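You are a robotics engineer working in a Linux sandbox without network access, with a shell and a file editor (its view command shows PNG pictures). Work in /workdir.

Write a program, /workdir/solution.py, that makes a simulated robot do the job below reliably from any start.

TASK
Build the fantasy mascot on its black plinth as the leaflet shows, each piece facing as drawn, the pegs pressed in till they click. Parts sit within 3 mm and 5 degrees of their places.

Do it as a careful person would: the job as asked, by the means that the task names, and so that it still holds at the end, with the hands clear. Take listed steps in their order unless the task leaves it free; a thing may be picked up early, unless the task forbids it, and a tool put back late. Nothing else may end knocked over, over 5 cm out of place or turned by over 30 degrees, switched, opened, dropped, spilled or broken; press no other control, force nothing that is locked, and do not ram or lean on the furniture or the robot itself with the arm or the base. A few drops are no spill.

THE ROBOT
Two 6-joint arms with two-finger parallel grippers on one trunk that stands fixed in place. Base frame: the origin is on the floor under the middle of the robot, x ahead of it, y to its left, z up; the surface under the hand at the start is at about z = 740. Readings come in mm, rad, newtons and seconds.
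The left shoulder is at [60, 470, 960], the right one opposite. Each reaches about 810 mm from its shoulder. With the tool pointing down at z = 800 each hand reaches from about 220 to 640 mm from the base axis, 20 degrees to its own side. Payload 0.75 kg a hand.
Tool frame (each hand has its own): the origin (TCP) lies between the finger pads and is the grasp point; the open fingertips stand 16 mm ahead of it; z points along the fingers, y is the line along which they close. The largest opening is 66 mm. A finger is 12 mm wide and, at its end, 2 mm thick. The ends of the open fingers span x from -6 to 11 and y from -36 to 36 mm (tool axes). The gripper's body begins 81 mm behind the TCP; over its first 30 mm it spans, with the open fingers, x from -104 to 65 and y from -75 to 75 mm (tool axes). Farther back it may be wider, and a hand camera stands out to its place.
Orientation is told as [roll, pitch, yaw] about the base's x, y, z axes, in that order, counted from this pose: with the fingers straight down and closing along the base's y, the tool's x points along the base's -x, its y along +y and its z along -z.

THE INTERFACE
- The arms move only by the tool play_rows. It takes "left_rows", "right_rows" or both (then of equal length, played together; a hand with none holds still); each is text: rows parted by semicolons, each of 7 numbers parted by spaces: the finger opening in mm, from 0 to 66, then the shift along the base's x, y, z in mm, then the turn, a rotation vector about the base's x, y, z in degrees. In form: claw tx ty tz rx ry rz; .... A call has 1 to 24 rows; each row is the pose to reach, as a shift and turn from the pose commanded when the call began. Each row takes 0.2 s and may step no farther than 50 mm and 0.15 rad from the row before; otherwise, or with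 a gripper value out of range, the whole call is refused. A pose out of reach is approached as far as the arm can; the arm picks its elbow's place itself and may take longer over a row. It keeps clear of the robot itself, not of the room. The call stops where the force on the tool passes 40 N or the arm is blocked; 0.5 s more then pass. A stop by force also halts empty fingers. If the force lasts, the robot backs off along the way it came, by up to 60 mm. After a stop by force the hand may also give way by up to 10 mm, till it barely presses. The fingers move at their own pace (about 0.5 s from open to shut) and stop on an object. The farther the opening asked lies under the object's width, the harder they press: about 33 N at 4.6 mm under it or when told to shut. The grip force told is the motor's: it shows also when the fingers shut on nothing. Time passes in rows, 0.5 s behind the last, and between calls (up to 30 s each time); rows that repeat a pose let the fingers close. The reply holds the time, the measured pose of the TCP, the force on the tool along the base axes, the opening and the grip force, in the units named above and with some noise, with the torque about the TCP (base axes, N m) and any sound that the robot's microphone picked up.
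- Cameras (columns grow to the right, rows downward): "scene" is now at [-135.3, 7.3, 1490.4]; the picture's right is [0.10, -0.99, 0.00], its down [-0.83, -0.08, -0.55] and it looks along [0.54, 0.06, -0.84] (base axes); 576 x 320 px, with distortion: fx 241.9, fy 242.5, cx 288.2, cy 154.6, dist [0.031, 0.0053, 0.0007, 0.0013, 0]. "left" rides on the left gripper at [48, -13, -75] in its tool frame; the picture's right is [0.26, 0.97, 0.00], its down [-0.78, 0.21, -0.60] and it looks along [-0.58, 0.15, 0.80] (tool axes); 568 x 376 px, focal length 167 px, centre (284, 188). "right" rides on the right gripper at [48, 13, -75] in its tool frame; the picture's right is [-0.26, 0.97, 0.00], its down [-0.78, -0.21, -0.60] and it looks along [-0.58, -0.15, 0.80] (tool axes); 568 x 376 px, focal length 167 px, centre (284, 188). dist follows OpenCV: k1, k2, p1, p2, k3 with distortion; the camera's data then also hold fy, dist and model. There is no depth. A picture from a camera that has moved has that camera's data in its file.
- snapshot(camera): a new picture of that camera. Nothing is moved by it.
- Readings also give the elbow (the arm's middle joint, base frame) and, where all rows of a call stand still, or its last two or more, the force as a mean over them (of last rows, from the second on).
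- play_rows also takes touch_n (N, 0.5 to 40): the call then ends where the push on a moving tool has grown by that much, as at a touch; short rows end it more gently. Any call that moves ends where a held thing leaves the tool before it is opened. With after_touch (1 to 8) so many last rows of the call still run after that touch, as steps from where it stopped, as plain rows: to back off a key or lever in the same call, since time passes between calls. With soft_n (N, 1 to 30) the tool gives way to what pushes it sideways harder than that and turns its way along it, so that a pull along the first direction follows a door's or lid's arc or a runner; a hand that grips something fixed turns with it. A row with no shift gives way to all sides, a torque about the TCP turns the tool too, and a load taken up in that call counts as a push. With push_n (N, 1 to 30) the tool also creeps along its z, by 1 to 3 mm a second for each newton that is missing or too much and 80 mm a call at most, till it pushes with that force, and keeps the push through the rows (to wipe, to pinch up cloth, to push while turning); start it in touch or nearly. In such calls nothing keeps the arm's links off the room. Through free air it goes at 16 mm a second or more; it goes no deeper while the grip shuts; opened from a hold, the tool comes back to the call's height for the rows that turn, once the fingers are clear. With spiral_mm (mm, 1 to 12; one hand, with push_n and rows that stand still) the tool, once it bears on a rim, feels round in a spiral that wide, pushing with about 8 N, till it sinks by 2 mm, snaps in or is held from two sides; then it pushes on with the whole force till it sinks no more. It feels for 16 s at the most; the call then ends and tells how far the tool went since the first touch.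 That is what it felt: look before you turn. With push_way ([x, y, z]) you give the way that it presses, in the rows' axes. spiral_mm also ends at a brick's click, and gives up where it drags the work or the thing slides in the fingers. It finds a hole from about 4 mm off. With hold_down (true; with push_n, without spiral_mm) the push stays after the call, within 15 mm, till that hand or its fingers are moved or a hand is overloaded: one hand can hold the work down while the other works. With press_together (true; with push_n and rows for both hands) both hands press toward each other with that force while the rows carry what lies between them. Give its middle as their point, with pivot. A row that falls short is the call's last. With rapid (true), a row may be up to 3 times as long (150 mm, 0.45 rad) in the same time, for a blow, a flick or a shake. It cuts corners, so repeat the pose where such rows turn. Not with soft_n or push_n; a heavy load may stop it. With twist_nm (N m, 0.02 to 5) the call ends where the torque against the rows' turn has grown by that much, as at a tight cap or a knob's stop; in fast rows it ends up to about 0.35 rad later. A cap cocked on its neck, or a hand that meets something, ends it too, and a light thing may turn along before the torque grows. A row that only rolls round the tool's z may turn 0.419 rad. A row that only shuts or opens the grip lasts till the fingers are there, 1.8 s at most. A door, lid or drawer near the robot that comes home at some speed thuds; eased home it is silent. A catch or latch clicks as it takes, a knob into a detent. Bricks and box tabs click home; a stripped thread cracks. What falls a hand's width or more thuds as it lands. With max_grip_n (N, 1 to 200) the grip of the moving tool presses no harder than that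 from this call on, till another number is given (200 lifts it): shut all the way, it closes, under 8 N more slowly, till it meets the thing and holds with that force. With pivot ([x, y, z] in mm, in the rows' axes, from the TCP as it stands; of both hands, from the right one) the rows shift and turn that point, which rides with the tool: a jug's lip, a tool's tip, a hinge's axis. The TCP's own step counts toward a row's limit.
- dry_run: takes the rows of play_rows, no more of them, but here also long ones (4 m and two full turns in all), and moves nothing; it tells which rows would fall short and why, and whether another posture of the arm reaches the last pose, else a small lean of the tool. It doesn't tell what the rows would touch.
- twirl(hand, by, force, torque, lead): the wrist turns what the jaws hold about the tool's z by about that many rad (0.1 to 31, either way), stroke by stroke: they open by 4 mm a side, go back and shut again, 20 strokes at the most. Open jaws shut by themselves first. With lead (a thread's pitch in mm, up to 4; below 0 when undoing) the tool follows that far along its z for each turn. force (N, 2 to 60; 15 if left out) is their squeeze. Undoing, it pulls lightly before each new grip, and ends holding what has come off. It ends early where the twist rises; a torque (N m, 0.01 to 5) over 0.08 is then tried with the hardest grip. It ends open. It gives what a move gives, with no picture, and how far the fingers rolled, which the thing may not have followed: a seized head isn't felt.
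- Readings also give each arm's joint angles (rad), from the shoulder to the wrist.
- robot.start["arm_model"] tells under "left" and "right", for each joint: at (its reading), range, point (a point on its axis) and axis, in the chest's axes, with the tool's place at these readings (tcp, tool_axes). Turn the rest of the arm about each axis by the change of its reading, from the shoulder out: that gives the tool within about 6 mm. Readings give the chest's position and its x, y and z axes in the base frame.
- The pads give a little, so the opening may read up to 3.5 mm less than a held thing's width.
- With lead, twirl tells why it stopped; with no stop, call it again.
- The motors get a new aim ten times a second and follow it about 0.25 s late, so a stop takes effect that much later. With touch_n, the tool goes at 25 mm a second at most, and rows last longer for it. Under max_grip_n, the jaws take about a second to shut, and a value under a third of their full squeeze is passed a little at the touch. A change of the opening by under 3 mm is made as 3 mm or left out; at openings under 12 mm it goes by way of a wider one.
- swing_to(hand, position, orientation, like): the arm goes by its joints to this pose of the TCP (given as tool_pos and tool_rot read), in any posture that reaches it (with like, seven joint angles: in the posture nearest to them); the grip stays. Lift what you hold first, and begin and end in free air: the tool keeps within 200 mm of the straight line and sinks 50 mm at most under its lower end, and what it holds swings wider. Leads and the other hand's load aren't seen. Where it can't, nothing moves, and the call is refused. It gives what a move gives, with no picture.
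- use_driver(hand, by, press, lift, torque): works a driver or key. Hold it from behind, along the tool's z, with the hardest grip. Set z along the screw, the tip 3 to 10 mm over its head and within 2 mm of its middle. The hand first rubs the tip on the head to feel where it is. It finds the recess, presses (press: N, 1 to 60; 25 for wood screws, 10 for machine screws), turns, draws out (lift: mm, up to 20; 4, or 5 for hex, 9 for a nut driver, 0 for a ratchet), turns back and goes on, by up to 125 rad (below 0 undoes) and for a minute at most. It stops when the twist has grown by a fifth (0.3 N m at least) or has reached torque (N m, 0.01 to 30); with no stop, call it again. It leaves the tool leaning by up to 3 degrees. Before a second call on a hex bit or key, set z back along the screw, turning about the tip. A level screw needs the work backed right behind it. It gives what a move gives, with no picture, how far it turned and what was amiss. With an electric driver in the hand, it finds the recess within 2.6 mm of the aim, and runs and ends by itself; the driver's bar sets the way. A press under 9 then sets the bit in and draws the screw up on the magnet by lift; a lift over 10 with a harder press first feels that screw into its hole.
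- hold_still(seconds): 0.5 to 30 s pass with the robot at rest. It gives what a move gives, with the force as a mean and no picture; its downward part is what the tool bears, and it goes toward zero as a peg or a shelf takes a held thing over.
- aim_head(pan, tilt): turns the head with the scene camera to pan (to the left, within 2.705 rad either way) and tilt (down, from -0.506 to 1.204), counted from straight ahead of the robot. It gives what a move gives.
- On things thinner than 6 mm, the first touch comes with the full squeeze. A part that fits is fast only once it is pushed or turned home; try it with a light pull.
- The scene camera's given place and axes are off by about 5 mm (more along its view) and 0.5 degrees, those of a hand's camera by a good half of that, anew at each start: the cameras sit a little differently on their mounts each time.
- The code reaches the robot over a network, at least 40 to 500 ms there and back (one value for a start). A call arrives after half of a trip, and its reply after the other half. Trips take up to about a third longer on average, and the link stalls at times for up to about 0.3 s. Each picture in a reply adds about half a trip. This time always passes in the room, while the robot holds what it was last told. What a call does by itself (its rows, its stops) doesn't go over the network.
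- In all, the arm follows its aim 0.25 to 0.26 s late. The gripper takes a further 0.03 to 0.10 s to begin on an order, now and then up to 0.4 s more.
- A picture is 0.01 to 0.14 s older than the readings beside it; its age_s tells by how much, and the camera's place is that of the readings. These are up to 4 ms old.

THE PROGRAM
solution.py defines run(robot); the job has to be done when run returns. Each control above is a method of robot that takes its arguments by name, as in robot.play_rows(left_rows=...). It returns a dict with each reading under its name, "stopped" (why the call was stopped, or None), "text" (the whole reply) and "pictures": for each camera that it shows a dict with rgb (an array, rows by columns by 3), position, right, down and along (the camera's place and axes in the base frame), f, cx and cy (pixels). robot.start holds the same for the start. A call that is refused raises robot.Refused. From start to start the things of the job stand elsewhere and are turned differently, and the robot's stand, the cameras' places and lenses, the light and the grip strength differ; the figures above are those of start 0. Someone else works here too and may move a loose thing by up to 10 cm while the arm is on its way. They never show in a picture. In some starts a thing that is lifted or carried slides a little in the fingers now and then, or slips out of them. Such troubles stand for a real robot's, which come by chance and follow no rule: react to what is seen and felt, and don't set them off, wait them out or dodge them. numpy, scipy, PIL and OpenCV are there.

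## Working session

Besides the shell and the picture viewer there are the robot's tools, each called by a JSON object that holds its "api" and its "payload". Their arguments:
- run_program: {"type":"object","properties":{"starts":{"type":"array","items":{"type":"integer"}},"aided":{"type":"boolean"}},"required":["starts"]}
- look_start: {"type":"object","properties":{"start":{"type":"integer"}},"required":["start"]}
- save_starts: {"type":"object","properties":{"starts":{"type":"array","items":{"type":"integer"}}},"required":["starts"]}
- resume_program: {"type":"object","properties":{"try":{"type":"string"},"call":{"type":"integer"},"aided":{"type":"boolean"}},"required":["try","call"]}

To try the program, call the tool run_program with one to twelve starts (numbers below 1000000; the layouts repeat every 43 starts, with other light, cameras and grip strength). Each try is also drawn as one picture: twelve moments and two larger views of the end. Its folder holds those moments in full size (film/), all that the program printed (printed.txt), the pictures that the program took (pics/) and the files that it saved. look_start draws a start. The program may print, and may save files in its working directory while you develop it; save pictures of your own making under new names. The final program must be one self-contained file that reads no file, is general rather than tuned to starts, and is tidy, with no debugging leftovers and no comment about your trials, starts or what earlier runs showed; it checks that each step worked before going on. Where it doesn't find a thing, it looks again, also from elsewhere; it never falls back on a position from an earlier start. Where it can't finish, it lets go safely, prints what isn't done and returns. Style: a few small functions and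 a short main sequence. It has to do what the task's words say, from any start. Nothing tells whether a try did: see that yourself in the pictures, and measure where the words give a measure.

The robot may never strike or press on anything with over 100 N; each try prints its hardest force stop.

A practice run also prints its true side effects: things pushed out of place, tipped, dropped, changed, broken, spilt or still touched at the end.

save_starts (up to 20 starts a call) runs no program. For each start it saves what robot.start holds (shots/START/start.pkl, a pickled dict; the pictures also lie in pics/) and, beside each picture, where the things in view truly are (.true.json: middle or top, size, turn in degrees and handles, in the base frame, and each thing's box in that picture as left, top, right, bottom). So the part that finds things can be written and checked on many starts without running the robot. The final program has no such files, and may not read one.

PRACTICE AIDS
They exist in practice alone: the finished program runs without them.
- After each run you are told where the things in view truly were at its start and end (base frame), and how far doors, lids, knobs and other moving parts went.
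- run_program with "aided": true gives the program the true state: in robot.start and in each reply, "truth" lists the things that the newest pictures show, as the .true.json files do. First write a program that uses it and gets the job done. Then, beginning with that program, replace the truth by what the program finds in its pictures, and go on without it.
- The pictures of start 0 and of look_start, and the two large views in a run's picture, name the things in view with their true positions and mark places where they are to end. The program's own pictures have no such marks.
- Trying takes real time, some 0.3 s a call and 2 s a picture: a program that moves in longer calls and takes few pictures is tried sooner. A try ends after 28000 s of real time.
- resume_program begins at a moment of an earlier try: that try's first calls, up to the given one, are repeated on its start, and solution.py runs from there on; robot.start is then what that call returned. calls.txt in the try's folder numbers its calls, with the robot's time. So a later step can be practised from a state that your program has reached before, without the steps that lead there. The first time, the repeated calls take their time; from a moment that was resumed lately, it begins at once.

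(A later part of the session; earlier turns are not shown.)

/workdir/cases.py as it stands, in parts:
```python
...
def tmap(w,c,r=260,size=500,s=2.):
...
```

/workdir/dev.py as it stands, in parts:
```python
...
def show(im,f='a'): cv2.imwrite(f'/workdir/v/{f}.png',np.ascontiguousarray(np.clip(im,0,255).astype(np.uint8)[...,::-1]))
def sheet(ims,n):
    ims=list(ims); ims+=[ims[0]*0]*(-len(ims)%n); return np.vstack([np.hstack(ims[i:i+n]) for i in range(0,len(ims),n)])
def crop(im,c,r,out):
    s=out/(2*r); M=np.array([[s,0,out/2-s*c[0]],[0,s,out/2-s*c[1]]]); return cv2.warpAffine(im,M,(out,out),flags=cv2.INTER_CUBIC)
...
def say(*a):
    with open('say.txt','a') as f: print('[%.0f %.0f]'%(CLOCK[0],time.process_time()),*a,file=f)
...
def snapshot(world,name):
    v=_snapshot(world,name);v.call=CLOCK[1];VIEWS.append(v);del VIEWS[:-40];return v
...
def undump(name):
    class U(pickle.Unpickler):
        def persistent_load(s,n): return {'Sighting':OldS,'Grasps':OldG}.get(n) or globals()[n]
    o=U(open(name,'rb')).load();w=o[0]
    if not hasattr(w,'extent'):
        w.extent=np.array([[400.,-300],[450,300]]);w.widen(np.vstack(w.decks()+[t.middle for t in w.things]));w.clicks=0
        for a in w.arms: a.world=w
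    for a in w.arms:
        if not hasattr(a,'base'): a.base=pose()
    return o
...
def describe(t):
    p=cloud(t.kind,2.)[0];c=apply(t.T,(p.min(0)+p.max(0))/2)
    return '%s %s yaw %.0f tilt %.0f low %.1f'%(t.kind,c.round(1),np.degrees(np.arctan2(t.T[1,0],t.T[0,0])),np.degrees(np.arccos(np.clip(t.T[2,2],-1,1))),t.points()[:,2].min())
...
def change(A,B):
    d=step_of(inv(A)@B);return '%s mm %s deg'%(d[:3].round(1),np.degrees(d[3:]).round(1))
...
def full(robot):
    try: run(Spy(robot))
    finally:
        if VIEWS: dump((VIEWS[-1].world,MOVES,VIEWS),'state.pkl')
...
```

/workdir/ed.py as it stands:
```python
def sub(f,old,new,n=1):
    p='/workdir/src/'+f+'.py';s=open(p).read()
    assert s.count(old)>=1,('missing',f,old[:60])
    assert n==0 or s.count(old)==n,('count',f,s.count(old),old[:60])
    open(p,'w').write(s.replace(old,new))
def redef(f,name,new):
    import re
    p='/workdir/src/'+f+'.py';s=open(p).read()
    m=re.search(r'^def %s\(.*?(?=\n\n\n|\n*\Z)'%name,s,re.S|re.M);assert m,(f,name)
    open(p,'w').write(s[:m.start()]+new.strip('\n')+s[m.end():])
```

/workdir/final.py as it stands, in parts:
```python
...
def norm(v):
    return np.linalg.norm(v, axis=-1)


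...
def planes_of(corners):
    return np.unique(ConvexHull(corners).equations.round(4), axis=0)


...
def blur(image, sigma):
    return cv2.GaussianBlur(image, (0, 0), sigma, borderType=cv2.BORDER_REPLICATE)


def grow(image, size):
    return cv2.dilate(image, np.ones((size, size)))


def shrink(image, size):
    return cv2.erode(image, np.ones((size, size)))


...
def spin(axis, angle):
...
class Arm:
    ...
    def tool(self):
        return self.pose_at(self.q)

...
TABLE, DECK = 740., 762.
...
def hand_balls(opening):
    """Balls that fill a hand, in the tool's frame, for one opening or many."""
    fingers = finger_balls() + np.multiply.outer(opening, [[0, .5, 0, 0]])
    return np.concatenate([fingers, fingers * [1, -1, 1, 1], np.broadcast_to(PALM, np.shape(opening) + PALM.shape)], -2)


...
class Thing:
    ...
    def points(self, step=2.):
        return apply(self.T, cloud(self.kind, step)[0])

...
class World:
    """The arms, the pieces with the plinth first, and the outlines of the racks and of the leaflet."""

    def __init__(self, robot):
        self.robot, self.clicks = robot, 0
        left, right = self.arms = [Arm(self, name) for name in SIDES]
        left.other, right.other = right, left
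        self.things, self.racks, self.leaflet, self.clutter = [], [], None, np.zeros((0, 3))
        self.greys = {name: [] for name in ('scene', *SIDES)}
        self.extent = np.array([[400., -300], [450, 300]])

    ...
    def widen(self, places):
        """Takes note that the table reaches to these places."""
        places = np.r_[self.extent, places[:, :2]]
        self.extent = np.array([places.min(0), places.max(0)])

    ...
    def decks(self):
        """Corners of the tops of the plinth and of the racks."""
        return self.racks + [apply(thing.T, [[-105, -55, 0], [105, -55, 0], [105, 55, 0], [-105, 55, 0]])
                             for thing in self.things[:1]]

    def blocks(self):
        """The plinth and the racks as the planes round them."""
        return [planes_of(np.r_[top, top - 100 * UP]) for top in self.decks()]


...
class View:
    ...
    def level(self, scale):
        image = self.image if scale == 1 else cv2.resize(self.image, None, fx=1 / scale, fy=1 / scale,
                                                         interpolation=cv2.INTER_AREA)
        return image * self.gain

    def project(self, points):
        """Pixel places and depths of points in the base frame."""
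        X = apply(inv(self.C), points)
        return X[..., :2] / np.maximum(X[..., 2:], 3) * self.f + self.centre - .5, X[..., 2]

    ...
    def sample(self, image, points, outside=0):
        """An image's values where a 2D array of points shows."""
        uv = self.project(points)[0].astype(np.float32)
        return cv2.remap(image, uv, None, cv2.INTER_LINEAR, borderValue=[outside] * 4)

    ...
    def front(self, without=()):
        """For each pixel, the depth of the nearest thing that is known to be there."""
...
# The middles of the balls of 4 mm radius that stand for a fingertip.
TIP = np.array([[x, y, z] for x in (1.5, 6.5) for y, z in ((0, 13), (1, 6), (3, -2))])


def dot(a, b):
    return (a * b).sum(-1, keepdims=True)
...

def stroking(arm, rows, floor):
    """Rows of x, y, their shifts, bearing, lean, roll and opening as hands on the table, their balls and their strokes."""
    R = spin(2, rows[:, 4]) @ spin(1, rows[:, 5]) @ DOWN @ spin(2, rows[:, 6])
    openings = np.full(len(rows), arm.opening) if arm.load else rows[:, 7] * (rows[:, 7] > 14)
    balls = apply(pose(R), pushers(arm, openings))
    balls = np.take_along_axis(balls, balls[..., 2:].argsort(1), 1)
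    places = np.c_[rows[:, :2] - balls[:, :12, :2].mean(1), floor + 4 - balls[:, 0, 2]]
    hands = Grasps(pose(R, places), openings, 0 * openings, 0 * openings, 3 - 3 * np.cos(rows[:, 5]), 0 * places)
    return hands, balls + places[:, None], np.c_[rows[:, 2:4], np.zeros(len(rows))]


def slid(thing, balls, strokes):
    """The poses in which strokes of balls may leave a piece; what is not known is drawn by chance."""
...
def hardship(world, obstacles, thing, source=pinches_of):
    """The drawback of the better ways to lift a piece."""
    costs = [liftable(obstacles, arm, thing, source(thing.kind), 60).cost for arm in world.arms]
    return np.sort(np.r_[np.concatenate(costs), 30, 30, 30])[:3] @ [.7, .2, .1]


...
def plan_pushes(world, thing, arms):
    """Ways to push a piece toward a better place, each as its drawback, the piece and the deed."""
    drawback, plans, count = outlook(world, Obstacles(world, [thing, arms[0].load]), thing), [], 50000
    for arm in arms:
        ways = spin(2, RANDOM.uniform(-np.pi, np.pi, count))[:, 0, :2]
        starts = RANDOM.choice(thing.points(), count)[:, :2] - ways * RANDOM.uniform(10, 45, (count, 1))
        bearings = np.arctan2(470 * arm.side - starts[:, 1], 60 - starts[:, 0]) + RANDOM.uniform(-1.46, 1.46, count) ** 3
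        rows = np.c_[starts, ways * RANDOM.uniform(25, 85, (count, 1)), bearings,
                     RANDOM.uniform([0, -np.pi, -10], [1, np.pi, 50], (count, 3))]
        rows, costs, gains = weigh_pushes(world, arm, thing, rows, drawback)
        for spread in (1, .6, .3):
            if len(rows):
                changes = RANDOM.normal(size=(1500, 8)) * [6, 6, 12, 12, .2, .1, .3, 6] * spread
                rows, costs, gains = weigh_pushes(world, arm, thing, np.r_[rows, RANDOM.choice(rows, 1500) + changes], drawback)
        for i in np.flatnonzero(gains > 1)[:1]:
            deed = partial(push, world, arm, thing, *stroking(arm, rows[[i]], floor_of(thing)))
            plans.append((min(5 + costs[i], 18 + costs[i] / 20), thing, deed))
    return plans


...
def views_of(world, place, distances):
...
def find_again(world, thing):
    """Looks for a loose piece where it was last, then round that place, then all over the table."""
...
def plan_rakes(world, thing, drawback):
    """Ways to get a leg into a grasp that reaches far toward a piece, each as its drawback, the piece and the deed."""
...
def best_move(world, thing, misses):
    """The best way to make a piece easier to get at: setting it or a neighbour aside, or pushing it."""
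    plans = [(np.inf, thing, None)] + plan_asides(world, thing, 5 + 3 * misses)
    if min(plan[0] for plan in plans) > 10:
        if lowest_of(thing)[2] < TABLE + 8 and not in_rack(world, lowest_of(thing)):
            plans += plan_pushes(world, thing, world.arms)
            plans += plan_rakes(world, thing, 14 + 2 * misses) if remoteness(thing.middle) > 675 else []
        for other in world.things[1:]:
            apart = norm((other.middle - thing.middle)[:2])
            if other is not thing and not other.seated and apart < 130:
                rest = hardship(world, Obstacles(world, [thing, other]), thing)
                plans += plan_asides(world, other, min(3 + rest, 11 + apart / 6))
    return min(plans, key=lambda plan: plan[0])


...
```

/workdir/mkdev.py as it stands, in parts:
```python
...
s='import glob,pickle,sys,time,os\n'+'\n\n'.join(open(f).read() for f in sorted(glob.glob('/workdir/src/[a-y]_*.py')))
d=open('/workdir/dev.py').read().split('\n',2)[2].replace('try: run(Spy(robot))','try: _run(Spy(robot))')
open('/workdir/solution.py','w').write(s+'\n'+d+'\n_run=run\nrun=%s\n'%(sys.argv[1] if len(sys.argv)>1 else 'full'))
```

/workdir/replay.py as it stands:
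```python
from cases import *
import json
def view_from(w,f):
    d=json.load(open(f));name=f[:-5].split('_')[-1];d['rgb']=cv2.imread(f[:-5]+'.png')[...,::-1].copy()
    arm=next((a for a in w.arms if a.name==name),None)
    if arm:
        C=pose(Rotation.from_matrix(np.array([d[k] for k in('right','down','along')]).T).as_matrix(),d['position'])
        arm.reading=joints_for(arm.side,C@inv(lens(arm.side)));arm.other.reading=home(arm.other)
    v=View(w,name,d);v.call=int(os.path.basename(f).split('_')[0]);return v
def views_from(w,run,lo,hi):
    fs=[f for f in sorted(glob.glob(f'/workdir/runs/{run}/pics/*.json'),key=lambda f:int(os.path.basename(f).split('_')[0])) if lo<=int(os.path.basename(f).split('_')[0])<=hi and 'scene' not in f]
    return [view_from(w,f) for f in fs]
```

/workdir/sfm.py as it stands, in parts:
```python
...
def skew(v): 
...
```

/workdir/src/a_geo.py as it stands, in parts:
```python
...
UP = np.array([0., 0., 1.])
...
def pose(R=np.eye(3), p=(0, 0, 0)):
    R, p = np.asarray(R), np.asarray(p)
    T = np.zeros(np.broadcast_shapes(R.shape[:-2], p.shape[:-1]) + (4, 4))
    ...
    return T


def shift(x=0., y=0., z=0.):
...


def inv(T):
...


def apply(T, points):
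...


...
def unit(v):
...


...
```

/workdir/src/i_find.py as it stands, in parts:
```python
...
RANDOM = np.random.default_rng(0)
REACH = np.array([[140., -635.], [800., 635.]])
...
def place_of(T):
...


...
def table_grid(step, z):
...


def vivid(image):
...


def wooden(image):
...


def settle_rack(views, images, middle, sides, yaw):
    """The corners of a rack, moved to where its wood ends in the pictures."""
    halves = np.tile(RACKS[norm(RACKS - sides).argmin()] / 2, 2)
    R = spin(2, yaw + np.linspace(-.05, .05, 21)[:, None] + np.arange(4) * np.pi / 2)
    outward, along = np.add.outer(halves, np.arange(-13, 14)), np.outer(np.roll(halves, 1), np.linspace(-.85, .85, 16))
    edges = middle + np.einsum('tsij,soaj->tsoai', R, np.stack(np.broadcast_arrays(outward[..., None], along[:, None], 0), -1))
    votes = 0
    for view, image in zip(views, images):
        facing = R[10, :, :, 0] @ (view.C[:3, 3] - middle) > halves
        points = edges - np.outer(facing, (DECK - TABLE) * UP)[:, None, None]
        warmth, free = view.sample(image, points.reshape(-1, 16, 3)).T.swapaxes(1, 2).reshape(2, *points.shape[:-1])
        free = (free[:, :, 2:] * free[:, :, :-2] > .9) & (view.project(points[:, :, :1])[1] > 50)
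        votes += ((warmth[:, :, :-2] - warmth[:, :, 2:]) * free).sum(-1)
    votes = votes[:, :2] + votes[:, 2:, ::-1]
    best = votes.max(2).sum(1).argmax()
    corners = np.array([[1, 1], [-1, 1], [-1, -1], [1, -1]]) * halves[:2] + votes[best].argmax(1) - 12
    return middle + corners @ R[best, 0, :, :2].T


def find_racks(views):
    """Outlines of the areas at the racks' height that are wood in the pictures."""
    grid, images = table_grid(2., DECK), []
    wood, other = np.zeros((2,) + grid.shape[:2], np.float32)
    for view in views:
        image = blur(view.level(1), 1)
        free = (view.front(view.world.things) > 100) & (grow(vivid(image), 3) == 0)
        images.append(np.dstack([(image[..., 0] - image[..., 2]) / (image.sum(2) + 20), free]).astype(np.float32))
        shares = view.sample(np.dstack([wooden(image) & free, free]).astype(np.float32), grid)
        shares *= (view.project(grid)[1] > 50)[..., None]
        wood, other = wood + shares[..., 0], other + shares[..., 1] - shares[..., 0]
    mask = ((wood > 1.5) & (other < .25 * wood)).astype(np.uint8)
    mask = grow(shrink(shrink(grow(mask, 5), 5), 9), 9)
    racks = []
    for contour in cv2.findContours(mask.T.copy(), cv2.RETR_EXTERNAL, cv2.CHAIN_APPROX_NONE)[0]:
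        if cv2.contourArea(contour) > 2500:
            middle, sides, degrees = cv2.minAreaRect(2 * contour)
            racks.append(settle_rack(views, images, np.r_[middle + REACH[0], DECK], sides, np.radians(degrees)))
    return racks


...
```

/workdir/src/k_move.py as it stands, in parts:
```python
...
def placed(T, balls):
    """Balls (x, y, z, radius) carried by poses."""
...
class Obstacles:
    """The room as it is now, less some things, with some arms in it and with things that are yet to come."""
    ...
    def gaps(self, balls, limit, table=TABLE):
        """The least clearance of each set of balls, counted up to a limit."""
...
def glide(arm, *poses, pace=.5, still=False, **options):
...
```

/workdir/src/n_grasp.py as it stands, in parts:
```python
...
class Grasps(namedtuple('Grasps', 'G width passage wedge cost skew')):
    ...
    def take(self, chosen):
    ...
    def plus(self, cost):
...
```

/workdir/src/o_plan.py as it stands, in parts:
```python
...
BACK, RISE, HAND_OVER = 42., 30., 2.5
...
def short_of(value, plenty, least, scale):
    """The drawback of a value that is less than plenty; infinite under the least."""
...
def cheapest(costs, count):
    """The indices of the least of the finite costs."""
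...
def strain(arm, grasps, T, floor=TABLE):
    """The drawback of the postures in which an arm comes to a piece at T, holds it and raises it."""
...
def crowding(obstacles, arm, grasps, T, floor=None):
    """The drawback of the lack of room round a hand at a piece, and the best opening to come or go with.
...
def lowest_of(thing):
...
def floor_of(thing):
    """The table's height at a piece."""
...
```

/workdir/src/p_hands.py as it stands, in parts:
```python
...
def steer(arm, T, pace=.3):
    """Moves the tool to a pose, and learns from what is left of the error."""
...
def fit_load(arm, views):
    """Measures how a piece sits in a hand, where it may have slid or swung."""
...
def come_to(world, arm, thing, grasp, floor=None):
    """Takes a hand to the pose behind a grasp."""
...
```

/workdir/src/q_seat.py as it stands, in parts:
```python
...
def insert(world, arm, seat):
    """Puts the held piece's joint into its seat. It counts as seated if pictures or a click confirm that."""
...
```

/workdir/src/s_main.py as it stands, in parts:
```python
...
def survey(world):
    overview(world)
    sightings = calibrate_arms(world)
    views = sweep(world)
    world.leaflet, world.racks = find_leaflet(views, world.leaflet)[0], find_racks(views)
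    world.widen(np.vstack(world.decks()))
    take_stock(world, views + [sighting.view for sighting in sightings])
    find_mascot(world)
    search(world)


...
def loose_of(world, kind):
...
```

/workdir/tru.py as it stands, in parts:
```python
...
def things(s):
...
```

```bash
cd /workdir && sed -n 1,110p src/k_move.py; sed -n '/^def come_to/,/^def take_hold/p;/^def room_at/,$p' src/p_hands.py
```

```text
# ---------------------------------------------------------------- keeping clear


def placed(T, balls):
    """Balls (x, y, z, radius) carried by poses."""
    centres = apply(T, balls[..., :3])
    return np.concatenate([centres, np.broadcast_to(balls[..., 3:], centres.shape[:-1] + (1,))], -1)


def padded_hand(opening):
    """The hand's balls with a margin that grows away from the fingertips."""
    balls = hand_balls(opening)
    balls[..., 3] += .035 * np.clip(10 - balls[..., 2], 0, 130)
    return balls


def forearm_balls(side, q):
    points = chain(side, q)[1]
    share = np.linspace(.15, 1, 6)[:, None]
    centres = points[..., 3:4, :] * (1 - share) + points[..., 2:3, :] * share
    return np.concatenate([centres, np.full_like(centres[..., :1], 38)], -1)


def trunk_gap(arm, q):
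    """How far a hand stays, by its readings, from the zone that the robot keeps free round its cart and its arms' feet."""
    rail = np.c_[box((-18, 18), (-75, 75), (-80, -110)), np.full(8, 6)]
    x, y, z, radius = np.moveaxis(placed(chain(arm.side, q - arm.offset)[0], np.r_[PALM, rail, [[0, 0, 0, 20]]]), -1, 0)
    sides = np.array([[x - 175, z - 833], [np.hypot(x - 14, np.abs(y) - 470) - 147, z - 889]])
    return (np.hypot(*np.maximum(sides, 0).swapaxes(0, 1)).min(0) - radius).min(-1)


@lru_cache
def piece_balls(kind):
    points = cloud(kind, 3.)[0]
    points = points[np.unique(np.floor(points / (12 if kind == 'body' else 6)), axis=0, return_index=True)[1]]
    return np.c_[points, np.ones(len(points))]


def ball_skins(balls):
    skins = []
    for *centre, radius in balls:
        k = np.arange(int(min(8 + 4 * radius, 120))) + .5
        z = 1 - 2 * k / len(k)
        skins.append(centre + radius * np.c_[np.sqrt(1 - z * z) * np.cos(2.4 * k), np.sqrt(1 - z * z) * np.sin(2.4 * k), z])
    return np.vstack(skins)


class Obstacles:
    """The room as it is now, less some things, with some arms in it and with things that are yet to come."""

    def __init__(self, world, without=(), arms=(), coming=()):
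        points = [thing.points() for thing in [*world.things[1:], *coming] if thing not in without]
        for arm in arms:
            points += [ball_skins(np.r_[placed(arm.tool, hand_balls(arm.claw if arm.load is None else arm.opening)),
                                        forearm_balls(arm.side, arm.q)])]
        self.tree = cKDTree(np.vstack(points + [world.clutter, np.zeros(3)]), balanced_tree=False)
        self.solids = world.blocks() + [planes_of(leaflet_corners(world.leaflet))]
        self.walls = np.maximum(np.abs(world.extent[:, 1]) + 135, 605)

    def gaps(self, balls, limit, table=TABLE):
        """The least clearance of each set of balls, counted up to a limit."""
        centres, radii = np.nan_to_num(balls[..., :3]), balls[..., 3]
        gaps = np.min([centres[..., 2] - table, centres[..., 1] + self.walls[0], self.walls[1] - centres[..., 1]], 0)
        for planes in self.solids:
            gaps = np.minimum(gaps, (centres @ planes[:, :3].T + planes[:, 3]).max(-1))
        for chosen in (radii < 6, (radii >= 6) & (radii < 20), radii >= 20):
            if chosen.any():
                near = self.tree.query(centres[chosen], distance_upper_bound=radii[chosen].max() + limit)[0]
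                gaps[chosen] = np.minimum(gaps[chosen], near)
        return np.minimum((gaps - radii).min(-1), limit)

    def room(self, arm, q, limit=25):
        """The clearance of an arm and its load at joint angles."""
        T = arm.pose_at(q)
        balls = padded_hand(arm.claw) if arm.load is None else np.r_[
            padded_hand(arm.opening), placed(arm.grip, piece_balls(arm.load.kind))]
        gaps = self.gaps(np.concatenate([placed(T, balls), forearm_balls(arm.side, q)], -2), limit)
        trunk = trunk_gap(arm, q)
        return np.min([gaps, 4 * trunk, trunk + 2], 0)


def effort(q, other):
    """About how many rows a move between joint angles takes."""
    return norm((q - other) * [11, 11, 9, 5, 5, 5])


def peril(places):
    """The drawback of carrying a piece high up or near the table's edges."""
    x, y, z = np.moveaxis(places, -1, 0)
    return np.maximum(z - TABLE - 60, 0) / 100 + (np.maximum(370 - x, 0) / 60) ** 2 + (np.maximum(np.abs(y) - 450, 0) / 60) ** 2


def subdivided(ways):
    steps = np.linspace(ways[:, :-1], ways[:, 1:], 4, endpoint=False, axis=2)
    return np.concatenate([steps.reshape(len(ways), -1, ways.shape[-1]), ways[:, -1:]], 1)


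def carrying(arm, ways):
    """The ways and their likes on which the load goes in straight lines, the safest for the load first."""
    ways, count = subdivided(ways), len(ways)
    lifts = RANDOM.uniform(0, 1, (count, 1, 1)) * RANDOM.uniform([-50, -50, 0], [70, 50, 160], (count, 4, 3))
    tips = subdivided(arm.pose_at(ways[0, [0, 0, -1, -1]])[:, :3, 3] + lifts * np.c_[[0, 1, 1, 0]])
    bent = ways.copy()
    for _ in range(8):
        bent[:, 1:-1, :3] = arm.joints_for(pose(arm.pose_at(bent)[..., :3, :3], tips))[:, 1:-1, :3]
    ways = np.r_[ways, bent[(slack(bent[:, 1:-1]) > -.03).all(1)]]
    costs = effort(ways[:, 1:], ways[:, :-1]) * (1 + 2 * peril(arm.pose_at((ways[:, 1:] + ways[:, :-1]) / 2)[..., :3, 3]))
    return ways[costs.sum(1).argsort()]


def come_to(world, arm, thing, grasp, floor=None):
    """Takes a hand to the pose behind a grasp."""
    if not arm.load:
        arm.claw = crowding(Obstacles(world, [thing]), arm, grasp, thing.T, floor)[1][0]
    q = arm.joints_for(thing.T @ grasp.G[0] @ pose(p=np.outer([-BACK, 0], UP)))
    make_room(world, arm, *q)
    travel(world, arm, q[0])


def come_to_loose(world, arm, thing, grasp):
    """Comes to a piece on the table, and measures from there how it lies."""
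    come_to(world, arm, thing, grasp, floor_of(thing))
    if not match(thing, [snapshot(world, arm.name)], (.3, .001), (2, .04), *leeway(None, thing)):
        raise Trouble('the %s is not where it was' % thing.kind)


def grain(view, grid, racked):
    """The fine pattern that a picture shows on a grid of points in the racks' tops."""
    free = (racked & (view.sample(shrink(view.front(), 7), grid) > view.project(grid)[1] - 8)).astype(np.float32)
    seen = np.log(view.sample(view.level(1).mean(2), grid) + 10) * free
    return (blur(seen, 1) / (blur(free, 1) + 1e-3) - blur(seen, 4) / (blur(free, 4) + 1e-3)) * free


def draw_out(world, arm):
    """Wiggles the held piece out of a rack. If the rack comes along, it is set back."""
    T, foot, before = arm.tool, lowest_of(arm.load), snapshot(world, arm.name)
    grid = np.dstack([*np.mgrid[-50.:51, -50:51] + foot[:2, None, None], np.full((101, 101), DECK - 2)])
    racked, height = in_rack(world, grid - 5 * UP), DECK + 8 - foot[2]
    pattern = grain(before, grid, racked)[4:-4, 4:-4]
    wiggles = [pose(spin(2, .06 * (-1) ** k), foot + .8 * spin(2, 2.1 * k)[0] + 2 * k * UP) @ shift(*-foot) @ T for k in range(7)]
    play({arm: [resting_aim(arm, arm.q)]})
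    glide(arm, *wiggles, shift(z=height) @ T, pace=.15)
    after, rise = snapshot(world, arm.name), arm.tool[:3, 3] - T[:3, 3]
    stays, rises = (cv2.matchTemplate(grain(after, grid + moved, racked), pattern, cv2.TM_CCORR_NORMED).max() for moved in (0, rise))
    say('  DRAW', stays, rises, round(height - rise[2], 1), CLOCK[1], change(T, arm.tool), arm.force); dump((world, before, after, grid), 'draw_%d.pkl' % CLOCK[1])  # DEV
    if rises > max(stays + .12, .7) or rise[2] < height - 5:
        kind = arm.load.kind
        glide(arm, T, pace=.1)
        let_go(arm, arm.grasp.passage[0] + 12)
        raise Trouble('the %s sticks in the rack' % kind)


def pick(world, thing, arm, grasp):
    racked = in_rack(world, lowest_of(thing))
    come_to_loose(world, arm, thing, grasp)
    take_hold(arm, thing, grasp)
    if racked:
        draw_out(world, arm)
    glide(arm, shift(z=RISE - 20 * racked) @ arm.tool, pace=.25)
    fit_load(arm, [snapshot(world, arm.name)])


def meeting(world, giver, grasp):
    """Joint angles of both arms for a hand-over, the taker's still behind its grasp; None if there are none."""
    taker, count = giver.other, 6000
    tools = pose(Rotation.random(count, RANDOM).as_matrix(), RANDOM.uniform([290, -190, 810], [520, 190, 1020], (count, 3)))
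    back = pose(p=np.outer([0, -BACK], UP))[:, None]
    a, b = giver.joints_for(tools @ back), taker.joints_for(tools @ giver.grip @ grasp.G[0] @ back)
    costs = short_of(np.minimum(slack(a), slack(b)).min(0), .35, .08, .1) + 1.5 * peril(tools[:, :3, 3]) + (
        effort(a[0], giver.q) + effort(b[1], taker.q)) / 12
    obstacles = Obstacles(world, [giver.load])
    for i in cheapest(costs, 80):
        ours, theirs = arm_balls(giver, a[0, i]), arm_balls(taker, b[0, i])
        if (min(obstacles.room(giver, a[:, i]).min(), obstacles.room(taker, b[:, i]).min()) > 24
                and min(between(ours[-6:], theirs), between(ours, theirs[-6:])) > 30):
            return a[0, i], b[1, i]


def hand_over(world, giver, grasp, postures):
    taker, thing = giver.other, giver.load
    make_room(world, giver, postures[0])
    travel(world, giver, postures[0], still=True)
    taker.claw = min(grasp.passage[0] + 12, 66)
    travel(world, taker, postures[1], still=True)
    views = both_views(world)
    fit_load(giver, views)
    fit([[thing]], views, [(2, .02)], (1, .7, .7), sways(views, taker))
    take_hold(taker, thing, grasp)
    let_go(giver, np.clip(giver.grasp.passage[0] + 10, 12, 66))
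    taker.note_pose(chain(taker.side, taker.reading)[0])
    fit_load(taker, both_views(world))


def bring(world, arm, goal, tried, doubt):
    """Hands the held piece over till it is in a grasp that can seat it. Returns the arm that has it then.

    The doubt is a drawback of the grasp that it is in at first.
    """
    for hand_overs in (2, 1, 1, 0):
        obstacles, kind = Obstacles(world, [arm.load]), arm.load.kind
        stay = seatable(obstacles, arm, kind, held(arm), goal, 1).cost.min(initial=np.inf) + doubt * (hand_overs == 2)
        say('  stay', stay)  # DEV
        if stay < HAND_OVER + 1.5 or stay < np.inf and not hand_overs:
            return arm
        options = unlike(takers(obstacles, arm.other, kind, goal, hand_overs), tried)
        costs = clash(held(arm), options)[0] + options.cost
        say('  options', np.sort(costs)[:4])  # DEV
        for i in np.argsort(costs)[:min((costs < stay - 1).sum(), 8)]:
            postures = meeting(world, arm, options.take([i]))
            if postures:
                tried.append(options.G[i])
                hand_over(world, arm, options.take([i]), postures)
                arm = arm.other
                break
        else:
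            if stay < np.inf:
                return arm
    raise Trouble('no grasp can seat the %s' % kind)


def room_at(obstacles, kind, poses, limit):
def room_at(obstacles, kind, poses, limit):
    return obstacles.gaps(placed(poses, piece_balls(kind)[::2]), limit, 0)
    return obstacles.gaps(placed(poses, piece_balls(kind)[::2]), limit, 0)




def sequel(world, obstacles, kind, poses):
def sequel(world, obstacles, kind, poses):
    """For poses of a piece on the table, the drawback of taking it from there straight to its seat."""
    """For poses of a piece on the table, the drawback of taking it from there straight to its seat."""
    goal, costs = next(thing.T for thing in blueprint(world) if thing.kind == kind), np.full(len(poses), 30.)
    goal, costs = next(thing.T for thing in blueprint(world) if thing.kind == kind), np.full(len(poses), 30.)
    for arm in world.arms:
    for arm in world.arms:
        grasps = seatable(obstacles, arm, kind, grasps_of(kind), goal, 100).varied(8)
        grasps = seatable(obstacles, arm, kind, grasps_of(kind), goal, 100).varied(8)
        for i, cost in enumerate(grasps.cost):
        for i, cost in enumerate(grasps.cost):
            costs = np.minimum(costs, cost + strain(arm, grasps.take([i])._replace(G=poses @ grasps.G[i]), pose()))
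            costs = np.minimum(costs, cost + strain(arm, grasps.take([i])._replace(G=poses @ grasps.G[i]), pose()))
    return costs
    return costs




def lay_down(world, arm):
def lay_down(world, arm):
    """Puts the held piece down on a free part of the table; a heavy one so that it needs no hand-over."""
    """Puts the held piece down on a free part of the table; a heavy one so that it needs no hand-over."""
    kind, obstacles, count = arm.load.kind, Obstacles(world, [arm.load]), 20000
    kind, obstacles, count = arm.load.kind, Obstacles(world, [arm.load]), 20000
    attitudes = rest_attitudes(kind)[:1 if kind in BALANCE else None]
    attitudes = rest_attitudes(kind)[:1 if kind in BALANCE else None]
    tumbles = RANDOM.uniform(0, 1, count) * (np.arange(count) % 3 == 0) * (kind not in BALANCE)
    tumbles = RANDOM.uniform(0, 1, count) * (np.arange(count) % 3 == 0) * (kind not in BALANCE)
    R = spin(2, RANDOM.uniform(-np.pi, np.pi, count)) @ turn(RANDOM.normal(size=(count, 3)) * tumbles[:, None])
    R = spin(2, RANDOM.uniform(-np.pi, np.pi, count)) @ turn(RANDOM.normal(size=(count, 3)) * tumbles[:, None])
    R = R @ RANDOM.choice(attitudes, count)
    R = R @ RANDOM.choice(attitudes, count)
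    heights = 12 * tumbles - (R[:, 2] @ hull_of(kind).T).min(1)
    heights = 12 * tumbles - (R[:, 2] @ hull_of(kind).T).min(1)
    places = np.c_[RANDOM.uniform(*world.extent, (count, 2)), TABLE + heights]
    places = np.c_[RANDOM.uniform(*world.extent, (count, 2)), TABLE + heights]
    poses = pose(R, places - R @ middle_of(kind))
    poses = pose(R, places - R @ middle_of(kind))
    ways = held(arm).take(np.zeros(count, int))._replace(G=poses @ inv(arm.grip))
    ways = held(arm).take(np.zeros(count, int))._replace(G=poses @ inv(arm.grip))
    reach = norm(places[:, :2] - [60, 470 * arm.side])
    reach = norm(places[:, :2] - [60, 470 * arm.side])
    ways = ways.plus(strain(arm, ways, pose()) + heights / 4 + ((reach - 400) / 150) ** 2 + peril(places) / 2 + 12 * tumbles
    ways = ways.plus(strain(arm, ways, pose()) + heights / 4 + ((reach - 400) / 150) ** 2 + peril(places) / 2 + 12 * tumbles
                     + short_of(norm(places - world.plinth.middle), 230, 0, 50))
                     + short_of(norm(places - world.plinth.middle), 230, 0, 50))
    ways = ways.plus(short_of(room_at(obstacles, kind, ways.G @ arm.grip, 45), 45, 6, 15))
    ways = ways.plus(short_of(room_at(obstacles, kind, ways.G @ arm.grip, 45), 45, 6, 15))
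    if kind in BALANCE:
    if kind in BALANCE:
        ways = ways.plus(sequel(world, obstacles, kind, ways.G @ arm.grip))
        ways = ways.plus(sequel(world, obstacles, kind, ways.G @ arm.grip))
    ways = ways.varied(100)
    ways = ways.varied(100)
    way = best_of({arm: ways.plus(crowding(obstacles, arm, ways, pose())[0])})[1]
    way = best_of({arm: ways.plus(crowding(obstacles, arm, ways, pose())[0])})[1]
    say('  LAY', way.cost, describe(Thing(kind, way.G[0] @ arm.grip)))  # DEV
    say('  LAY', way.cost, describe(Thing(kind, way.G[0] @ arm.grip)))  # DEV
    q = arm.joints_for(shift(z=RISE) @ way.G[0])
    q = arm.joints_for(shift(z=RISE) @ way.G[0])
    make_room(world, arm, q)
    make_room(world, arm, q)
    travel(world, arm, q)
    travel(world, arm, q)
    glide(arm, way.G[0], pace=.15)
    glide(arm, way.G[0], pace=.15)
    let_go(arm, crowding(obstacles, arm, way, pose())[1][0])
    let_go(arm, crowding(obstacles, arm, way, pose())[1][0])
```

```bash
cd /workdir && cat > t9.py <<'E'
from replay import *
w=undump('runs/050_start186/site.pkl')[0];t=loose_of(w,'right horn')[0]
V=views_from(w,'050_start186',30,400)
V=[v for v in V if (lambda uv,z:z>30 and 30<uv[0]<540 and 30<uv[1]<340 and v.front([t])[int(uv[1]),int(uv[0])]>z-10)(*v.project(t.middle))]
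V.sort(key=lambda v:norm(v.C[:3,3]-t.middle))
ims=[crop(np.clip(v.level(1)*1.2,0,255).astype(np.uint8),v.project(t.middle)[0],70*v.f/v.project(t.middle)[1],360) for v in V[:8]]
show(sheet(ims,4))
E
python3 t9.py
```

```text
(no output)
```

View /workdir/v/a.png

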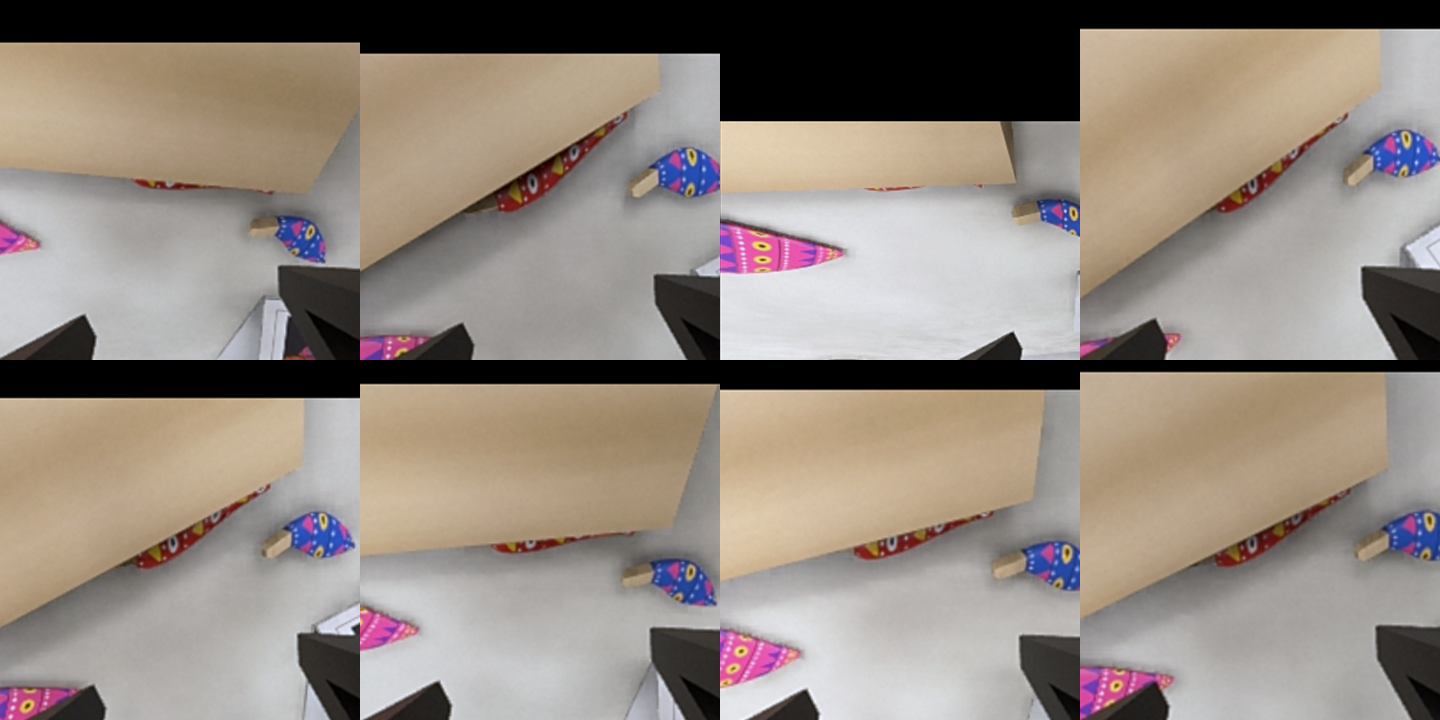

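```bash
cd /workdir && cp -r src bak/src_ctx16a && grep -n "def planes_of" -A8 src/*.py && cat > e.py <<'E'
from ed import *
redef('i_find','find_racks','''def wood_image(view):
    """A picture's warmth, where no known or coloured thing shows, and where wood does."""
    image = blur(view.level(1), 1)
    free = (view.front(view.world.things) > 100) & (grow(vivid(image), 3) == 0)
    return np.dstack([(image[..., 0] - image[..., 2]) / (image.sum(2) + 20), free, wooden(image) & free]).astype(np.float32)


def find_racks(views):
    """Outlines of the areas at the racks' height that are wood in the pictures."""
    grid, images = table_grid(2., DECK), [wood_image(view) for view in views]
    seen, wood = sum(view.sample(image, grid).T[1:] * (view.project(grid)[1].T > 50) for view, image in zip(views, images))
    mask = ((wood > 1.5) & (seen < 1.25 * wood)).astype(np.uint8)
    mask = grow(shrink(shrink(grow(mask, 5), 5), 9), 9)
    racks = []
    for contour in cv2.findContours(mask, cv2.RETR_EXTERNAL, cv2.CHAIN_APPROX_NONE)[0]:
        if cv2.contourArea(contour) > 2500:
            middle, sides, degrees = cv2.minAreaRect(2 * contour)
            racks.append(settle_rack(views, images, np.r_[middle + REACH[0], DECK], sides, np.radians(degrees)))
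    return racks


def rack_pose(corners):
    x, y, _ = corners[0] - corners[1]
    return pose(spin(2, np.arctan2(y, x)), corners.mean(0))
''')
sub('i_find',"warmth, free = view.sample(image, points.reshape(-1, 16, 3)).T.swapaxes(1, 2).reshape(2, *points.shape[:-1])","warmth, free, _ = view.sample(image, points.reshape(-1, 16, 3)).T.swapaxes(1, 2).reshape(3, *points.shape[:-1])")
sub('s_main',"    world.widen(np.vstack(world.decks()))\n","    world.berths = list(world.racks)\n    world.widen(np.vstack(world.decks()))\n")
sub('g_world',"self.things, self.racks, self.leaflet, self.clutter = [], [], None, np.zeros((0, 3))","self.things, self.racks, self.berths, self.leaflet, self.clutter = [], [], [], None, np.zeros((0, 3))")
sub('g_world','''"""The arms, the pieces with the plinth first, and the outlines of the racks and of the leaflet."""''','''"""The arms, the pieces with the plinth first, the racks' corners as they are and as they were, and the leaflet."""''')
redef('r_free','push','''def stroke_table(world, arm, thing, hand, stroke):
    """Lowers the fingertips, or what they hold, onto the table beside a piece and strokes along it."""
    come_to(world, arm, thing, hand._replace(G=inv(thing.T) @ hand.G), floor_of(thing))
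    for _ in range(2):
        steer(arm, hand.G[0] @ shift(z=-14), .4)
    glide(arm, hand.G[0], shift(z=-3) @ hand.G[0], pace=.15)
    T = shift(z=arm.tool[2, 3] - hand.G[0, 2, 3]) @ hand.G[0]
    say('  touch', (arm.tool - hand.G[0])[:3, 3].round(1), arm.force)  # DEV
    glide(arm, T, shift(*stroke) @ T, pace=.15)
    say('  stroked', (arm.tool - T)[:3, 3].round(1), arm.force)  # DEV
    back = shift(*-5 * unit(stroke)) @ arm.tool
    glide(arm, back, back @ shift(z=-BACK), pace=.3)


def push(world, arm, thing, hands, balls, strokes):
    stroke_table(world, arm, thing, hands, strokes[0])
    thing.T = slid(thing, balls, strokes)[0]
    outcome = thing.T  # DEV
    if arm.load:
        fit_load(arm, [snapshot(world, arm.name)])
    find_again(world, thing)
    now = min(loose_of(world, thing.kind), key=lambda other: norm(other.middle - thing.middle), default=thing)  # DEV
    say('  PUSHED', strokes[0].round(), hands.width, 'expected', describe(Thing(thing.kind, outcome)), 'got', describe(now))  # DEV


def riders_of(world, k):
    """The pieces that stand in or on a rack."""
    return [thing for thing in world.things[1:] if beyond(world.blocks()[k][:4], lowest_of(thing)) < -5]


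def nudge(world, arm, thing, k, hand, stroke, expected):
    """Shifts a rack a little away from a piece, and measures where it has got to."""
    stroke_table(world, arm, thing, hand, stroke)
    riders, before, (*middle, yaw) = riders_of(world, k), rack_pose(world.racks[k]), place_of(rack_pose(expected))
    views = views_of(world, expected.mean(0), (250, 330))
    sides = norm(expected[0] - expected[[1, 3]])
    world.racks[k] = settle_rack(views, [wood_image(view) for view in views], np.r_[middle, DECK], sides, yaw)
    say('  NUDGED', change(before, rack_pose(expected)), change(before, rack_pose(world.racks[k])), len(views), len(riders))  # DEV
    for rider in riders:
        rider.T = rack_pose(world.racks[k]) @ inv(before) @ rider.T
    find_again(world, thing)


def plan_nudges(world, thing, k):
    """Ways to shift a rack away from a piece that lies against it, each as its drawback, the piece and the deed."""
    rack, planes, count, plans = world.racks[k], world.blocks()[k][:4], 3000, []
    side = max(planes, key=lambda plane: plane @ [*thing.middle, 1])
    inward, apart, middle = -side[:3], side @ [*thing.middle, 1], rack.mean(0)
    if not 0 < apart < 35:
        return plans
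    foot, along = thing.middle + apart * inward, np.cross(UP, inward)
    contacts = foot + np.outer(RANDOM.uniform(-110, 110, count), along)
    swings = (middle - contacts) @ along / (.3 * norm(rack[0] - middle) ** 2)
    ways = NUDGE / (1 + swings * ((middle - contacts) @ along))
    moves = pose(spin(2, swings * ways), middle + np.outer(ways, inward)) @ shift(*-middle)
    around, after = Obstacles(world, riders_of(world, k)), Obstacles(world, [thing])
    del around.solids[k]
    rim = np.linspace(rack, np.roll(rack, 1, 0), 40).reshape(-1, 3) - 16 * UP
    costs = short_of(around.gaps(placed(moves, np.c_[rim, np.full(len(rim), 3)]), 3), 3, -8, 3)
    costs += short_of((apply(moves, foot) - foot) @ inward, 22, 10, 6) + short_of(-beyond(planes, contacts + 20 * inward), 20, 8, 9)
    costs += short_of(-norm(apply(moves, rack) - world.berths[k]).mean(1), -32, -32, 1)
    for arm in world.arms:
        rows = np.c_[contacts[:, :2], np.tile((NUDGE + 6) * inward[:2], (count, 1)), attitudes_at(arm, contacts) * [1, .7, 1, 0]]
        hands, _, strokes = stroking(arm, rows, floor_of(thing))
        balls = placed(hands.G, hand_balls(0.))
        leads = ((balls[..., :3] - foot) @ inward + balls[..., 3]).max(1, where=balls[..., 2] < DECK + 3, initial=0)
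        hands = hands._replace(G=pose(p=-np.outer(leads + 6, inward)) @ hands.G, skew=np.arange(count)).plus(costs)
        for T in (pose(), shift(*strokes[0])):
            hands = hands.plus(strain(arm, hands, T, floor_of(thing) - 6) / 3)
        for obstacles, T in ((Obstacles(world), pose()), (around, shift(*strokes[0]))):
            hands = hands.plus(crowding(obstacles, arm, hands, T, floor_of(thing))[0]) if len(hands.cost) else hands
        for i in cheapest(hands.cost, 1):
            move, hand = moves[hands.skew[i]], hands.take([i])._replace(skew=np.zeros((1, 3)))
            after.solids[k] = world.blocks()[k] @ inv(move)
            deed = partial(nudge, world, arm, thing, k, hand, strokes[0], apply(move, rack))
            plans.append((7 + hand.cost[0] / 3 + hardship(world, after, thing), thing, deed))
    return plans
''')
sub('r_free','''        bearings = np.arctan2(470 * arm.side - starts[:, 1], 60 - starts[:, 0]) + RANDOM.uniform(-1.46, 1.46, count) ** 3
        rows = np.c_[starts, ways * RANDOM.uniform(25, 85, (count, 1)), bearings,
                     RANDOM.uniform([0, -np.pi, -10], [1, np.pi, 50], (count, 3))]
''','''        rows = np.c_[starts, ways * RANDOM.uniform(25, 85, (count, 1)), attitudes_at(arm, starts)]
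''')
sub('r_free','''def stroking(arm''','''def attitudes_at(arm, places):
    """Random bearings, leans, rolls and openings for a hand at places, most of them leaning toward its shoulder."""
    bearings = np.arctan2(470 * arm.side - places[:, 1], 60 - places[:, 0]) + RANDOM.uniform(-1.46, 1.46, len(places)) ** 3
    return np.c_[bearings, RANDOM.uniform([0, -np.pi, -10], [1, np.pi, 50], (len(places), 3))]


def stroking(arm''')
sub('r_free','''TIP = np.array(''','''TIP = np.array(''')
sub('r_free','''for y, z in ((0, 13), (1, 6), (3, -2))])
''','''for y, z in ((0, 13), (1, 6), (3, -2))])
# How far a rack is shifted to make room for a finger.
NUDGE = 25.
''')
sub('r_free','''            plans += plan_rakes(''','''            plans += [plan for k in range(len(world.racks)) for plan in plan_nudges(world, thing, k)]
            plans += plan_rakes(''')
E
sed -n 1,200p src/a_geo.py | grep -n "def " ; grep -n "planes" src/*.py | cut -c1-150
```

```text
src/a_geo.py:86:def planes_of(corners):
src/a_geo.py-87-    return np.unique(ConvexHull(corners).equations.round(4), axis=0)
28:def turn(vector):
32:def turn_of(R):
36:def pose(R=np.eye(3), p=(0, 0, 0)):
43:def shift(x=0., y=0., z=0.):
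47:def inv(T):
51:def apply(T, points):
57:def norm(v):
61:def unit(v):
65:def step_pose(d):
69:def step_of(T):
73:def adjoint(T):
78:def weight(mm, rad):
82:def box(xs, ys, zs):
86:def planes_of(corners):
src/a_geo.py:86:def planes_of(corners):
src/g_world.py:93:        """The plinth and the racks as the planes round them."""
src/g_world.py:94:        return [planes_of(np.r_[top, top - 100 * UP]) for top in self.decks()]
src/k_move.py:57:        self.solids = world.blocks() + [planes_of(leaflet_corners(world.leaflet))]
src/k_move.py:64:        for planes in self.solids:
src/k_move.py:65:            gaps = np.minimum(gaps, (centres @ planes[:, :3].T + planes[:, 3]).max(-1))
src/m_search.py:78:    heights = np.min([(grid @ planes[:, :3].T + planes[:, 3]).max(-1) for planes in world.blocks()], 0)
src/o_plan.py:138:    return np.any([(points @ planes[:, :3].T + planes[:, 3]).max(-1) < -3
src/o_plan.py:139:                   for planes in world.blocks()[:len(world.racks)]], 0)
```

```bash
cd /workdir && python3 - <<'E'
s=open('e.py').read()
a=s.index('def plan_nudges');b=s.index("''')\nsub('r_free','''        bearings")
s=s[:a]+'''def weigh_nudges(world, k, obstacles, foot, inward, contacts):
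    """How a rack moves if it is pushed inward at points of its side, and the drawbacks of that."""
    rack, middle = world.racks[k], world.racks[k].mean(0)
    levers = (middle - contacts) @ np.cross(UP, inward)
    swings = levers / (.3 * norm(rack[0] - middle) ** 2)
    ways = NUDGE / (1 + swings * levers)
    moves = pose(spin(2, swings * ways), middle + np.outer(ways, inward)) @ shift(*-middle)
    rim = np.linspace(rack, np.roll(rack, 1, 0), 40).reshape(-1, 3) - 16 * UP
    strays = norm(apply(moves, rack) - world.berths[k]).mean(1)
    return moves, (short_of(obstacles.gaps(placed(moves, np.c_[rim, np.full(len(rim), 3)]), 3), 3, -8, 3)
                   + short_of(-beyond(sides_of(rack), contacts + 20 * inward), 20, 8, 9)
                   + short_of((apply(moves, foot) - foot) @ inward, 22, 10, 6) + np.where(strays < 32, 0, np.inf))


def plan_nudges(world, thing, k):
    """Ways to shift a rack away from a piece that lies against it, each as its drawback, the piece and the deed."""
    side = max(sides_of(world.racks[k]), key=lambda plane: plane @ [*thing.middle, 1])
    inward, apart, floor, plans = -side[:3], side @ [*thing.middle, 1], floor_of(thing), []
    foot, stroke = thing.middle + apart * inward, (NUDGE + 6) * inward
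    contacts = foot + np.outer(RANDOM.uniform(-110, 110, 2000), np.cross(UP, inward))
    around, after = Obstacles(world, riders_of(world, k)), Obstacles(world, [thing])
    del around.solids[k]
    moves, drawbacks = weigh_nudges(world, k, around, foot, inward, contacts)
    for arm in world.arms:
        hands = stroking(arm, np.c_[contacts[:, :2], 0 * contacts[:, :2], attitudes_at(arm, contacts) * [1, .7, 1, 0]], floor)[0]
        balls = placed(hands.G, hand_balls(0.))
        leads = ((balls[..., :3] - foot) @ inward + balls[..., 3]).max(1, where=balls[..., 2] < DECK + 3, initial=0)
        hands = hands._replace(G=pose(p=-np.outer(leads + 6, inward)) @ hands.G)
        costs = drawbacks + hands.cost + sum(strain(arm, hands, T, floor - 6) / 3 + crowding(obstacles, arm, hands, T, floor)[0]
                                             for obstacles, T in ((Obstacles(world), pose()), (around, shift(*stroke))))
        for i in cheapest(costs, 1):
            after.solids[k] = world.blocks()[k] @ inv(moves[i])
            deed = partial(nudge, world, arm, thing, k, hands.take([i]), stroke, apply(moves[i], world.racks[k]))
            plans.append((7 + costs[i] / 3 + hardship(world, after, thing), thing, deed))
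    return plans
'''+s[b:]
s=s.replace("beyond(world.blocks()[k][:4], lowest_of(thing)) < -5]","beyond(sides_of(world.racks[k]), lowest_of(thing)) < -5]")
s=s.replace("[plan for k in range(len(world.racks)) for plan in plan_nudges(world, thing, k)]","""[plan for k, rack in enumerate(world.racks) if 0 < beyond(sides_of(rack), thing.middle) < 35
                      for plan in plan_nudges(world, thing, k)]""")
s+='''
sub('a_geo',"""    return np.unique(ConvexHull(corners).equations.round(4), axis=0)""","""    return np.unique(ConvexHull(corners).equations.round(4), axis=0)


def sides_of(corners):
    \\"\\"\\"The upright planes round level corners.\\"\\"\\"
    return np.insert(planes_of(corners[:, :2]), 2, 0, 1)


def beyond(planes, points):
    \\"\\"\\"How far points lie outside the convex solid within these planes.\\"\\"\\"
    return (points @ planes[:, :3].T + planes[:, 3]).max(-1)""")
sub('k_move',"(centres @ planes[:, :3].T + planes[:, 3]).max(-1)","beyond(planes, centres)")
sub('m_search',"(grid @ planes[:, :3].T + planes[:, 3]).max(-1)","beyond(planes, grid)")
sub('o_plan',"""np.any([(points @ planes[:, :3].T + planes[:, 3]).max(-1) < -3
                   for planes in world.blocks()[:len(world.racks)]], 0)""","np.any([beyond(planes, points) < -3 for planes in world.blocks()[:len(world.racks)]], 0)")
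'''
open('e.py','w').write(s)
E
python3 e.py && sed -i "s/    for a in w.arms:\n        if not hasattr(a,'base')/XX/" dev.py && python3 - <<'E'
s=open('/workdir/dev.py').read()
s=s.replace("    for a in w.arms:\n        if not hasattr(a,'base')","    if not hasattr(w,'berths'): w.berths=list(w.racks)\n    for a in w.arms:\n        if not hasattr(a,'base')")
open('/workdir/dev.py','w').write(s)
E
cat > t10.py <<'E'
from t4 import *
from replay import *
ims=[]
for run,kind in (('049_start185','left horn'),('050_start186','right horn')):
    w=undump(f'runs/{run}/site.pkl')[0];t=loose_of(w,kind)[0];t0=time.time()
    P=[p for k,rack in enumerate(w.racks) if 0<beyond(sides_of(rack),t.middle)<35 for p in plan_nudges(w,t,k)]
    print(run,[(p[0],p[2].args[1].name) for p in P],time.time()-t0)
    c0=t.middle;size=600;im=tmap(w,c0,260,size);Q=lambda p:tuple(np.round(np.array([c0[1]-p[1],c0[0]-p[0]])*size/520+size/2).astype(int).tolist())
    if P:
        _,arm,_,k,hand,stroke,exp=min(P,key=lambda p:p[0])[2].args;print(hand.G[0],stroke)
        cv2.polylines(im,[np.array([Q(p) for p in exp])],True,(0,0,255))
        for b in placed(hand.G[0],hand_balls(0.)): 
            if b[2]<770: cv2.circle(im,Q(b),int(b[3]),(0,0,0))
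    ims.append(im)
show(np.hstack(ims))
V=views_from(w,'050_start186',45,130);print(len(V))
print(np.array(w.racks).round(),np.array(find_racks(V)).round())
E
python3 t10.py
```

```text
049_start185 [(np.float64(8.67780838137509), 'right')] 11.698725461959839
[[  -0.971   -0.137    0.198  309.427]
 [  -0.18     0.959   -0.217 -310.375]
 [  -0.16    -0.247   -0.956  756.508]
 [   0.       0.       0.       1.   ]] [30.95   1.752 -0.   ]
050_start186 [(np.float64(8.716727422437858), 'right')] 11.367690324783325
[[   0.072    0.996    0.055  549.974]
 [   0.997   -0.072   -0.003 -246.045]
 [   0.001    0.056   -0.998  757.237]
 [   0.       0.       0.       1.   ]] [-31.    -0.31  -0.  ]
43
[[[ 382.  344.  762.]
  [ 384.  133.  762.]
  [ 524.  134.  762.]
  [ 522.  345.  762.]]

 [[ 312. -171.  762.]
  [ 315. -392.  762.]
  [ 536. -389.  762.]
  [ 533. -168.  762.]]] [[[ 382.  344.  762.]
  [ 384.  133.  762.]
  [ 524.  134.  762.]
  [ 522.  345.  762.]]

 [[ 312. -171.  762.]
  [ 315. -392.  762.]
  [ 536. -389.  762.]
  [ 533. -168.  762.]]]
```

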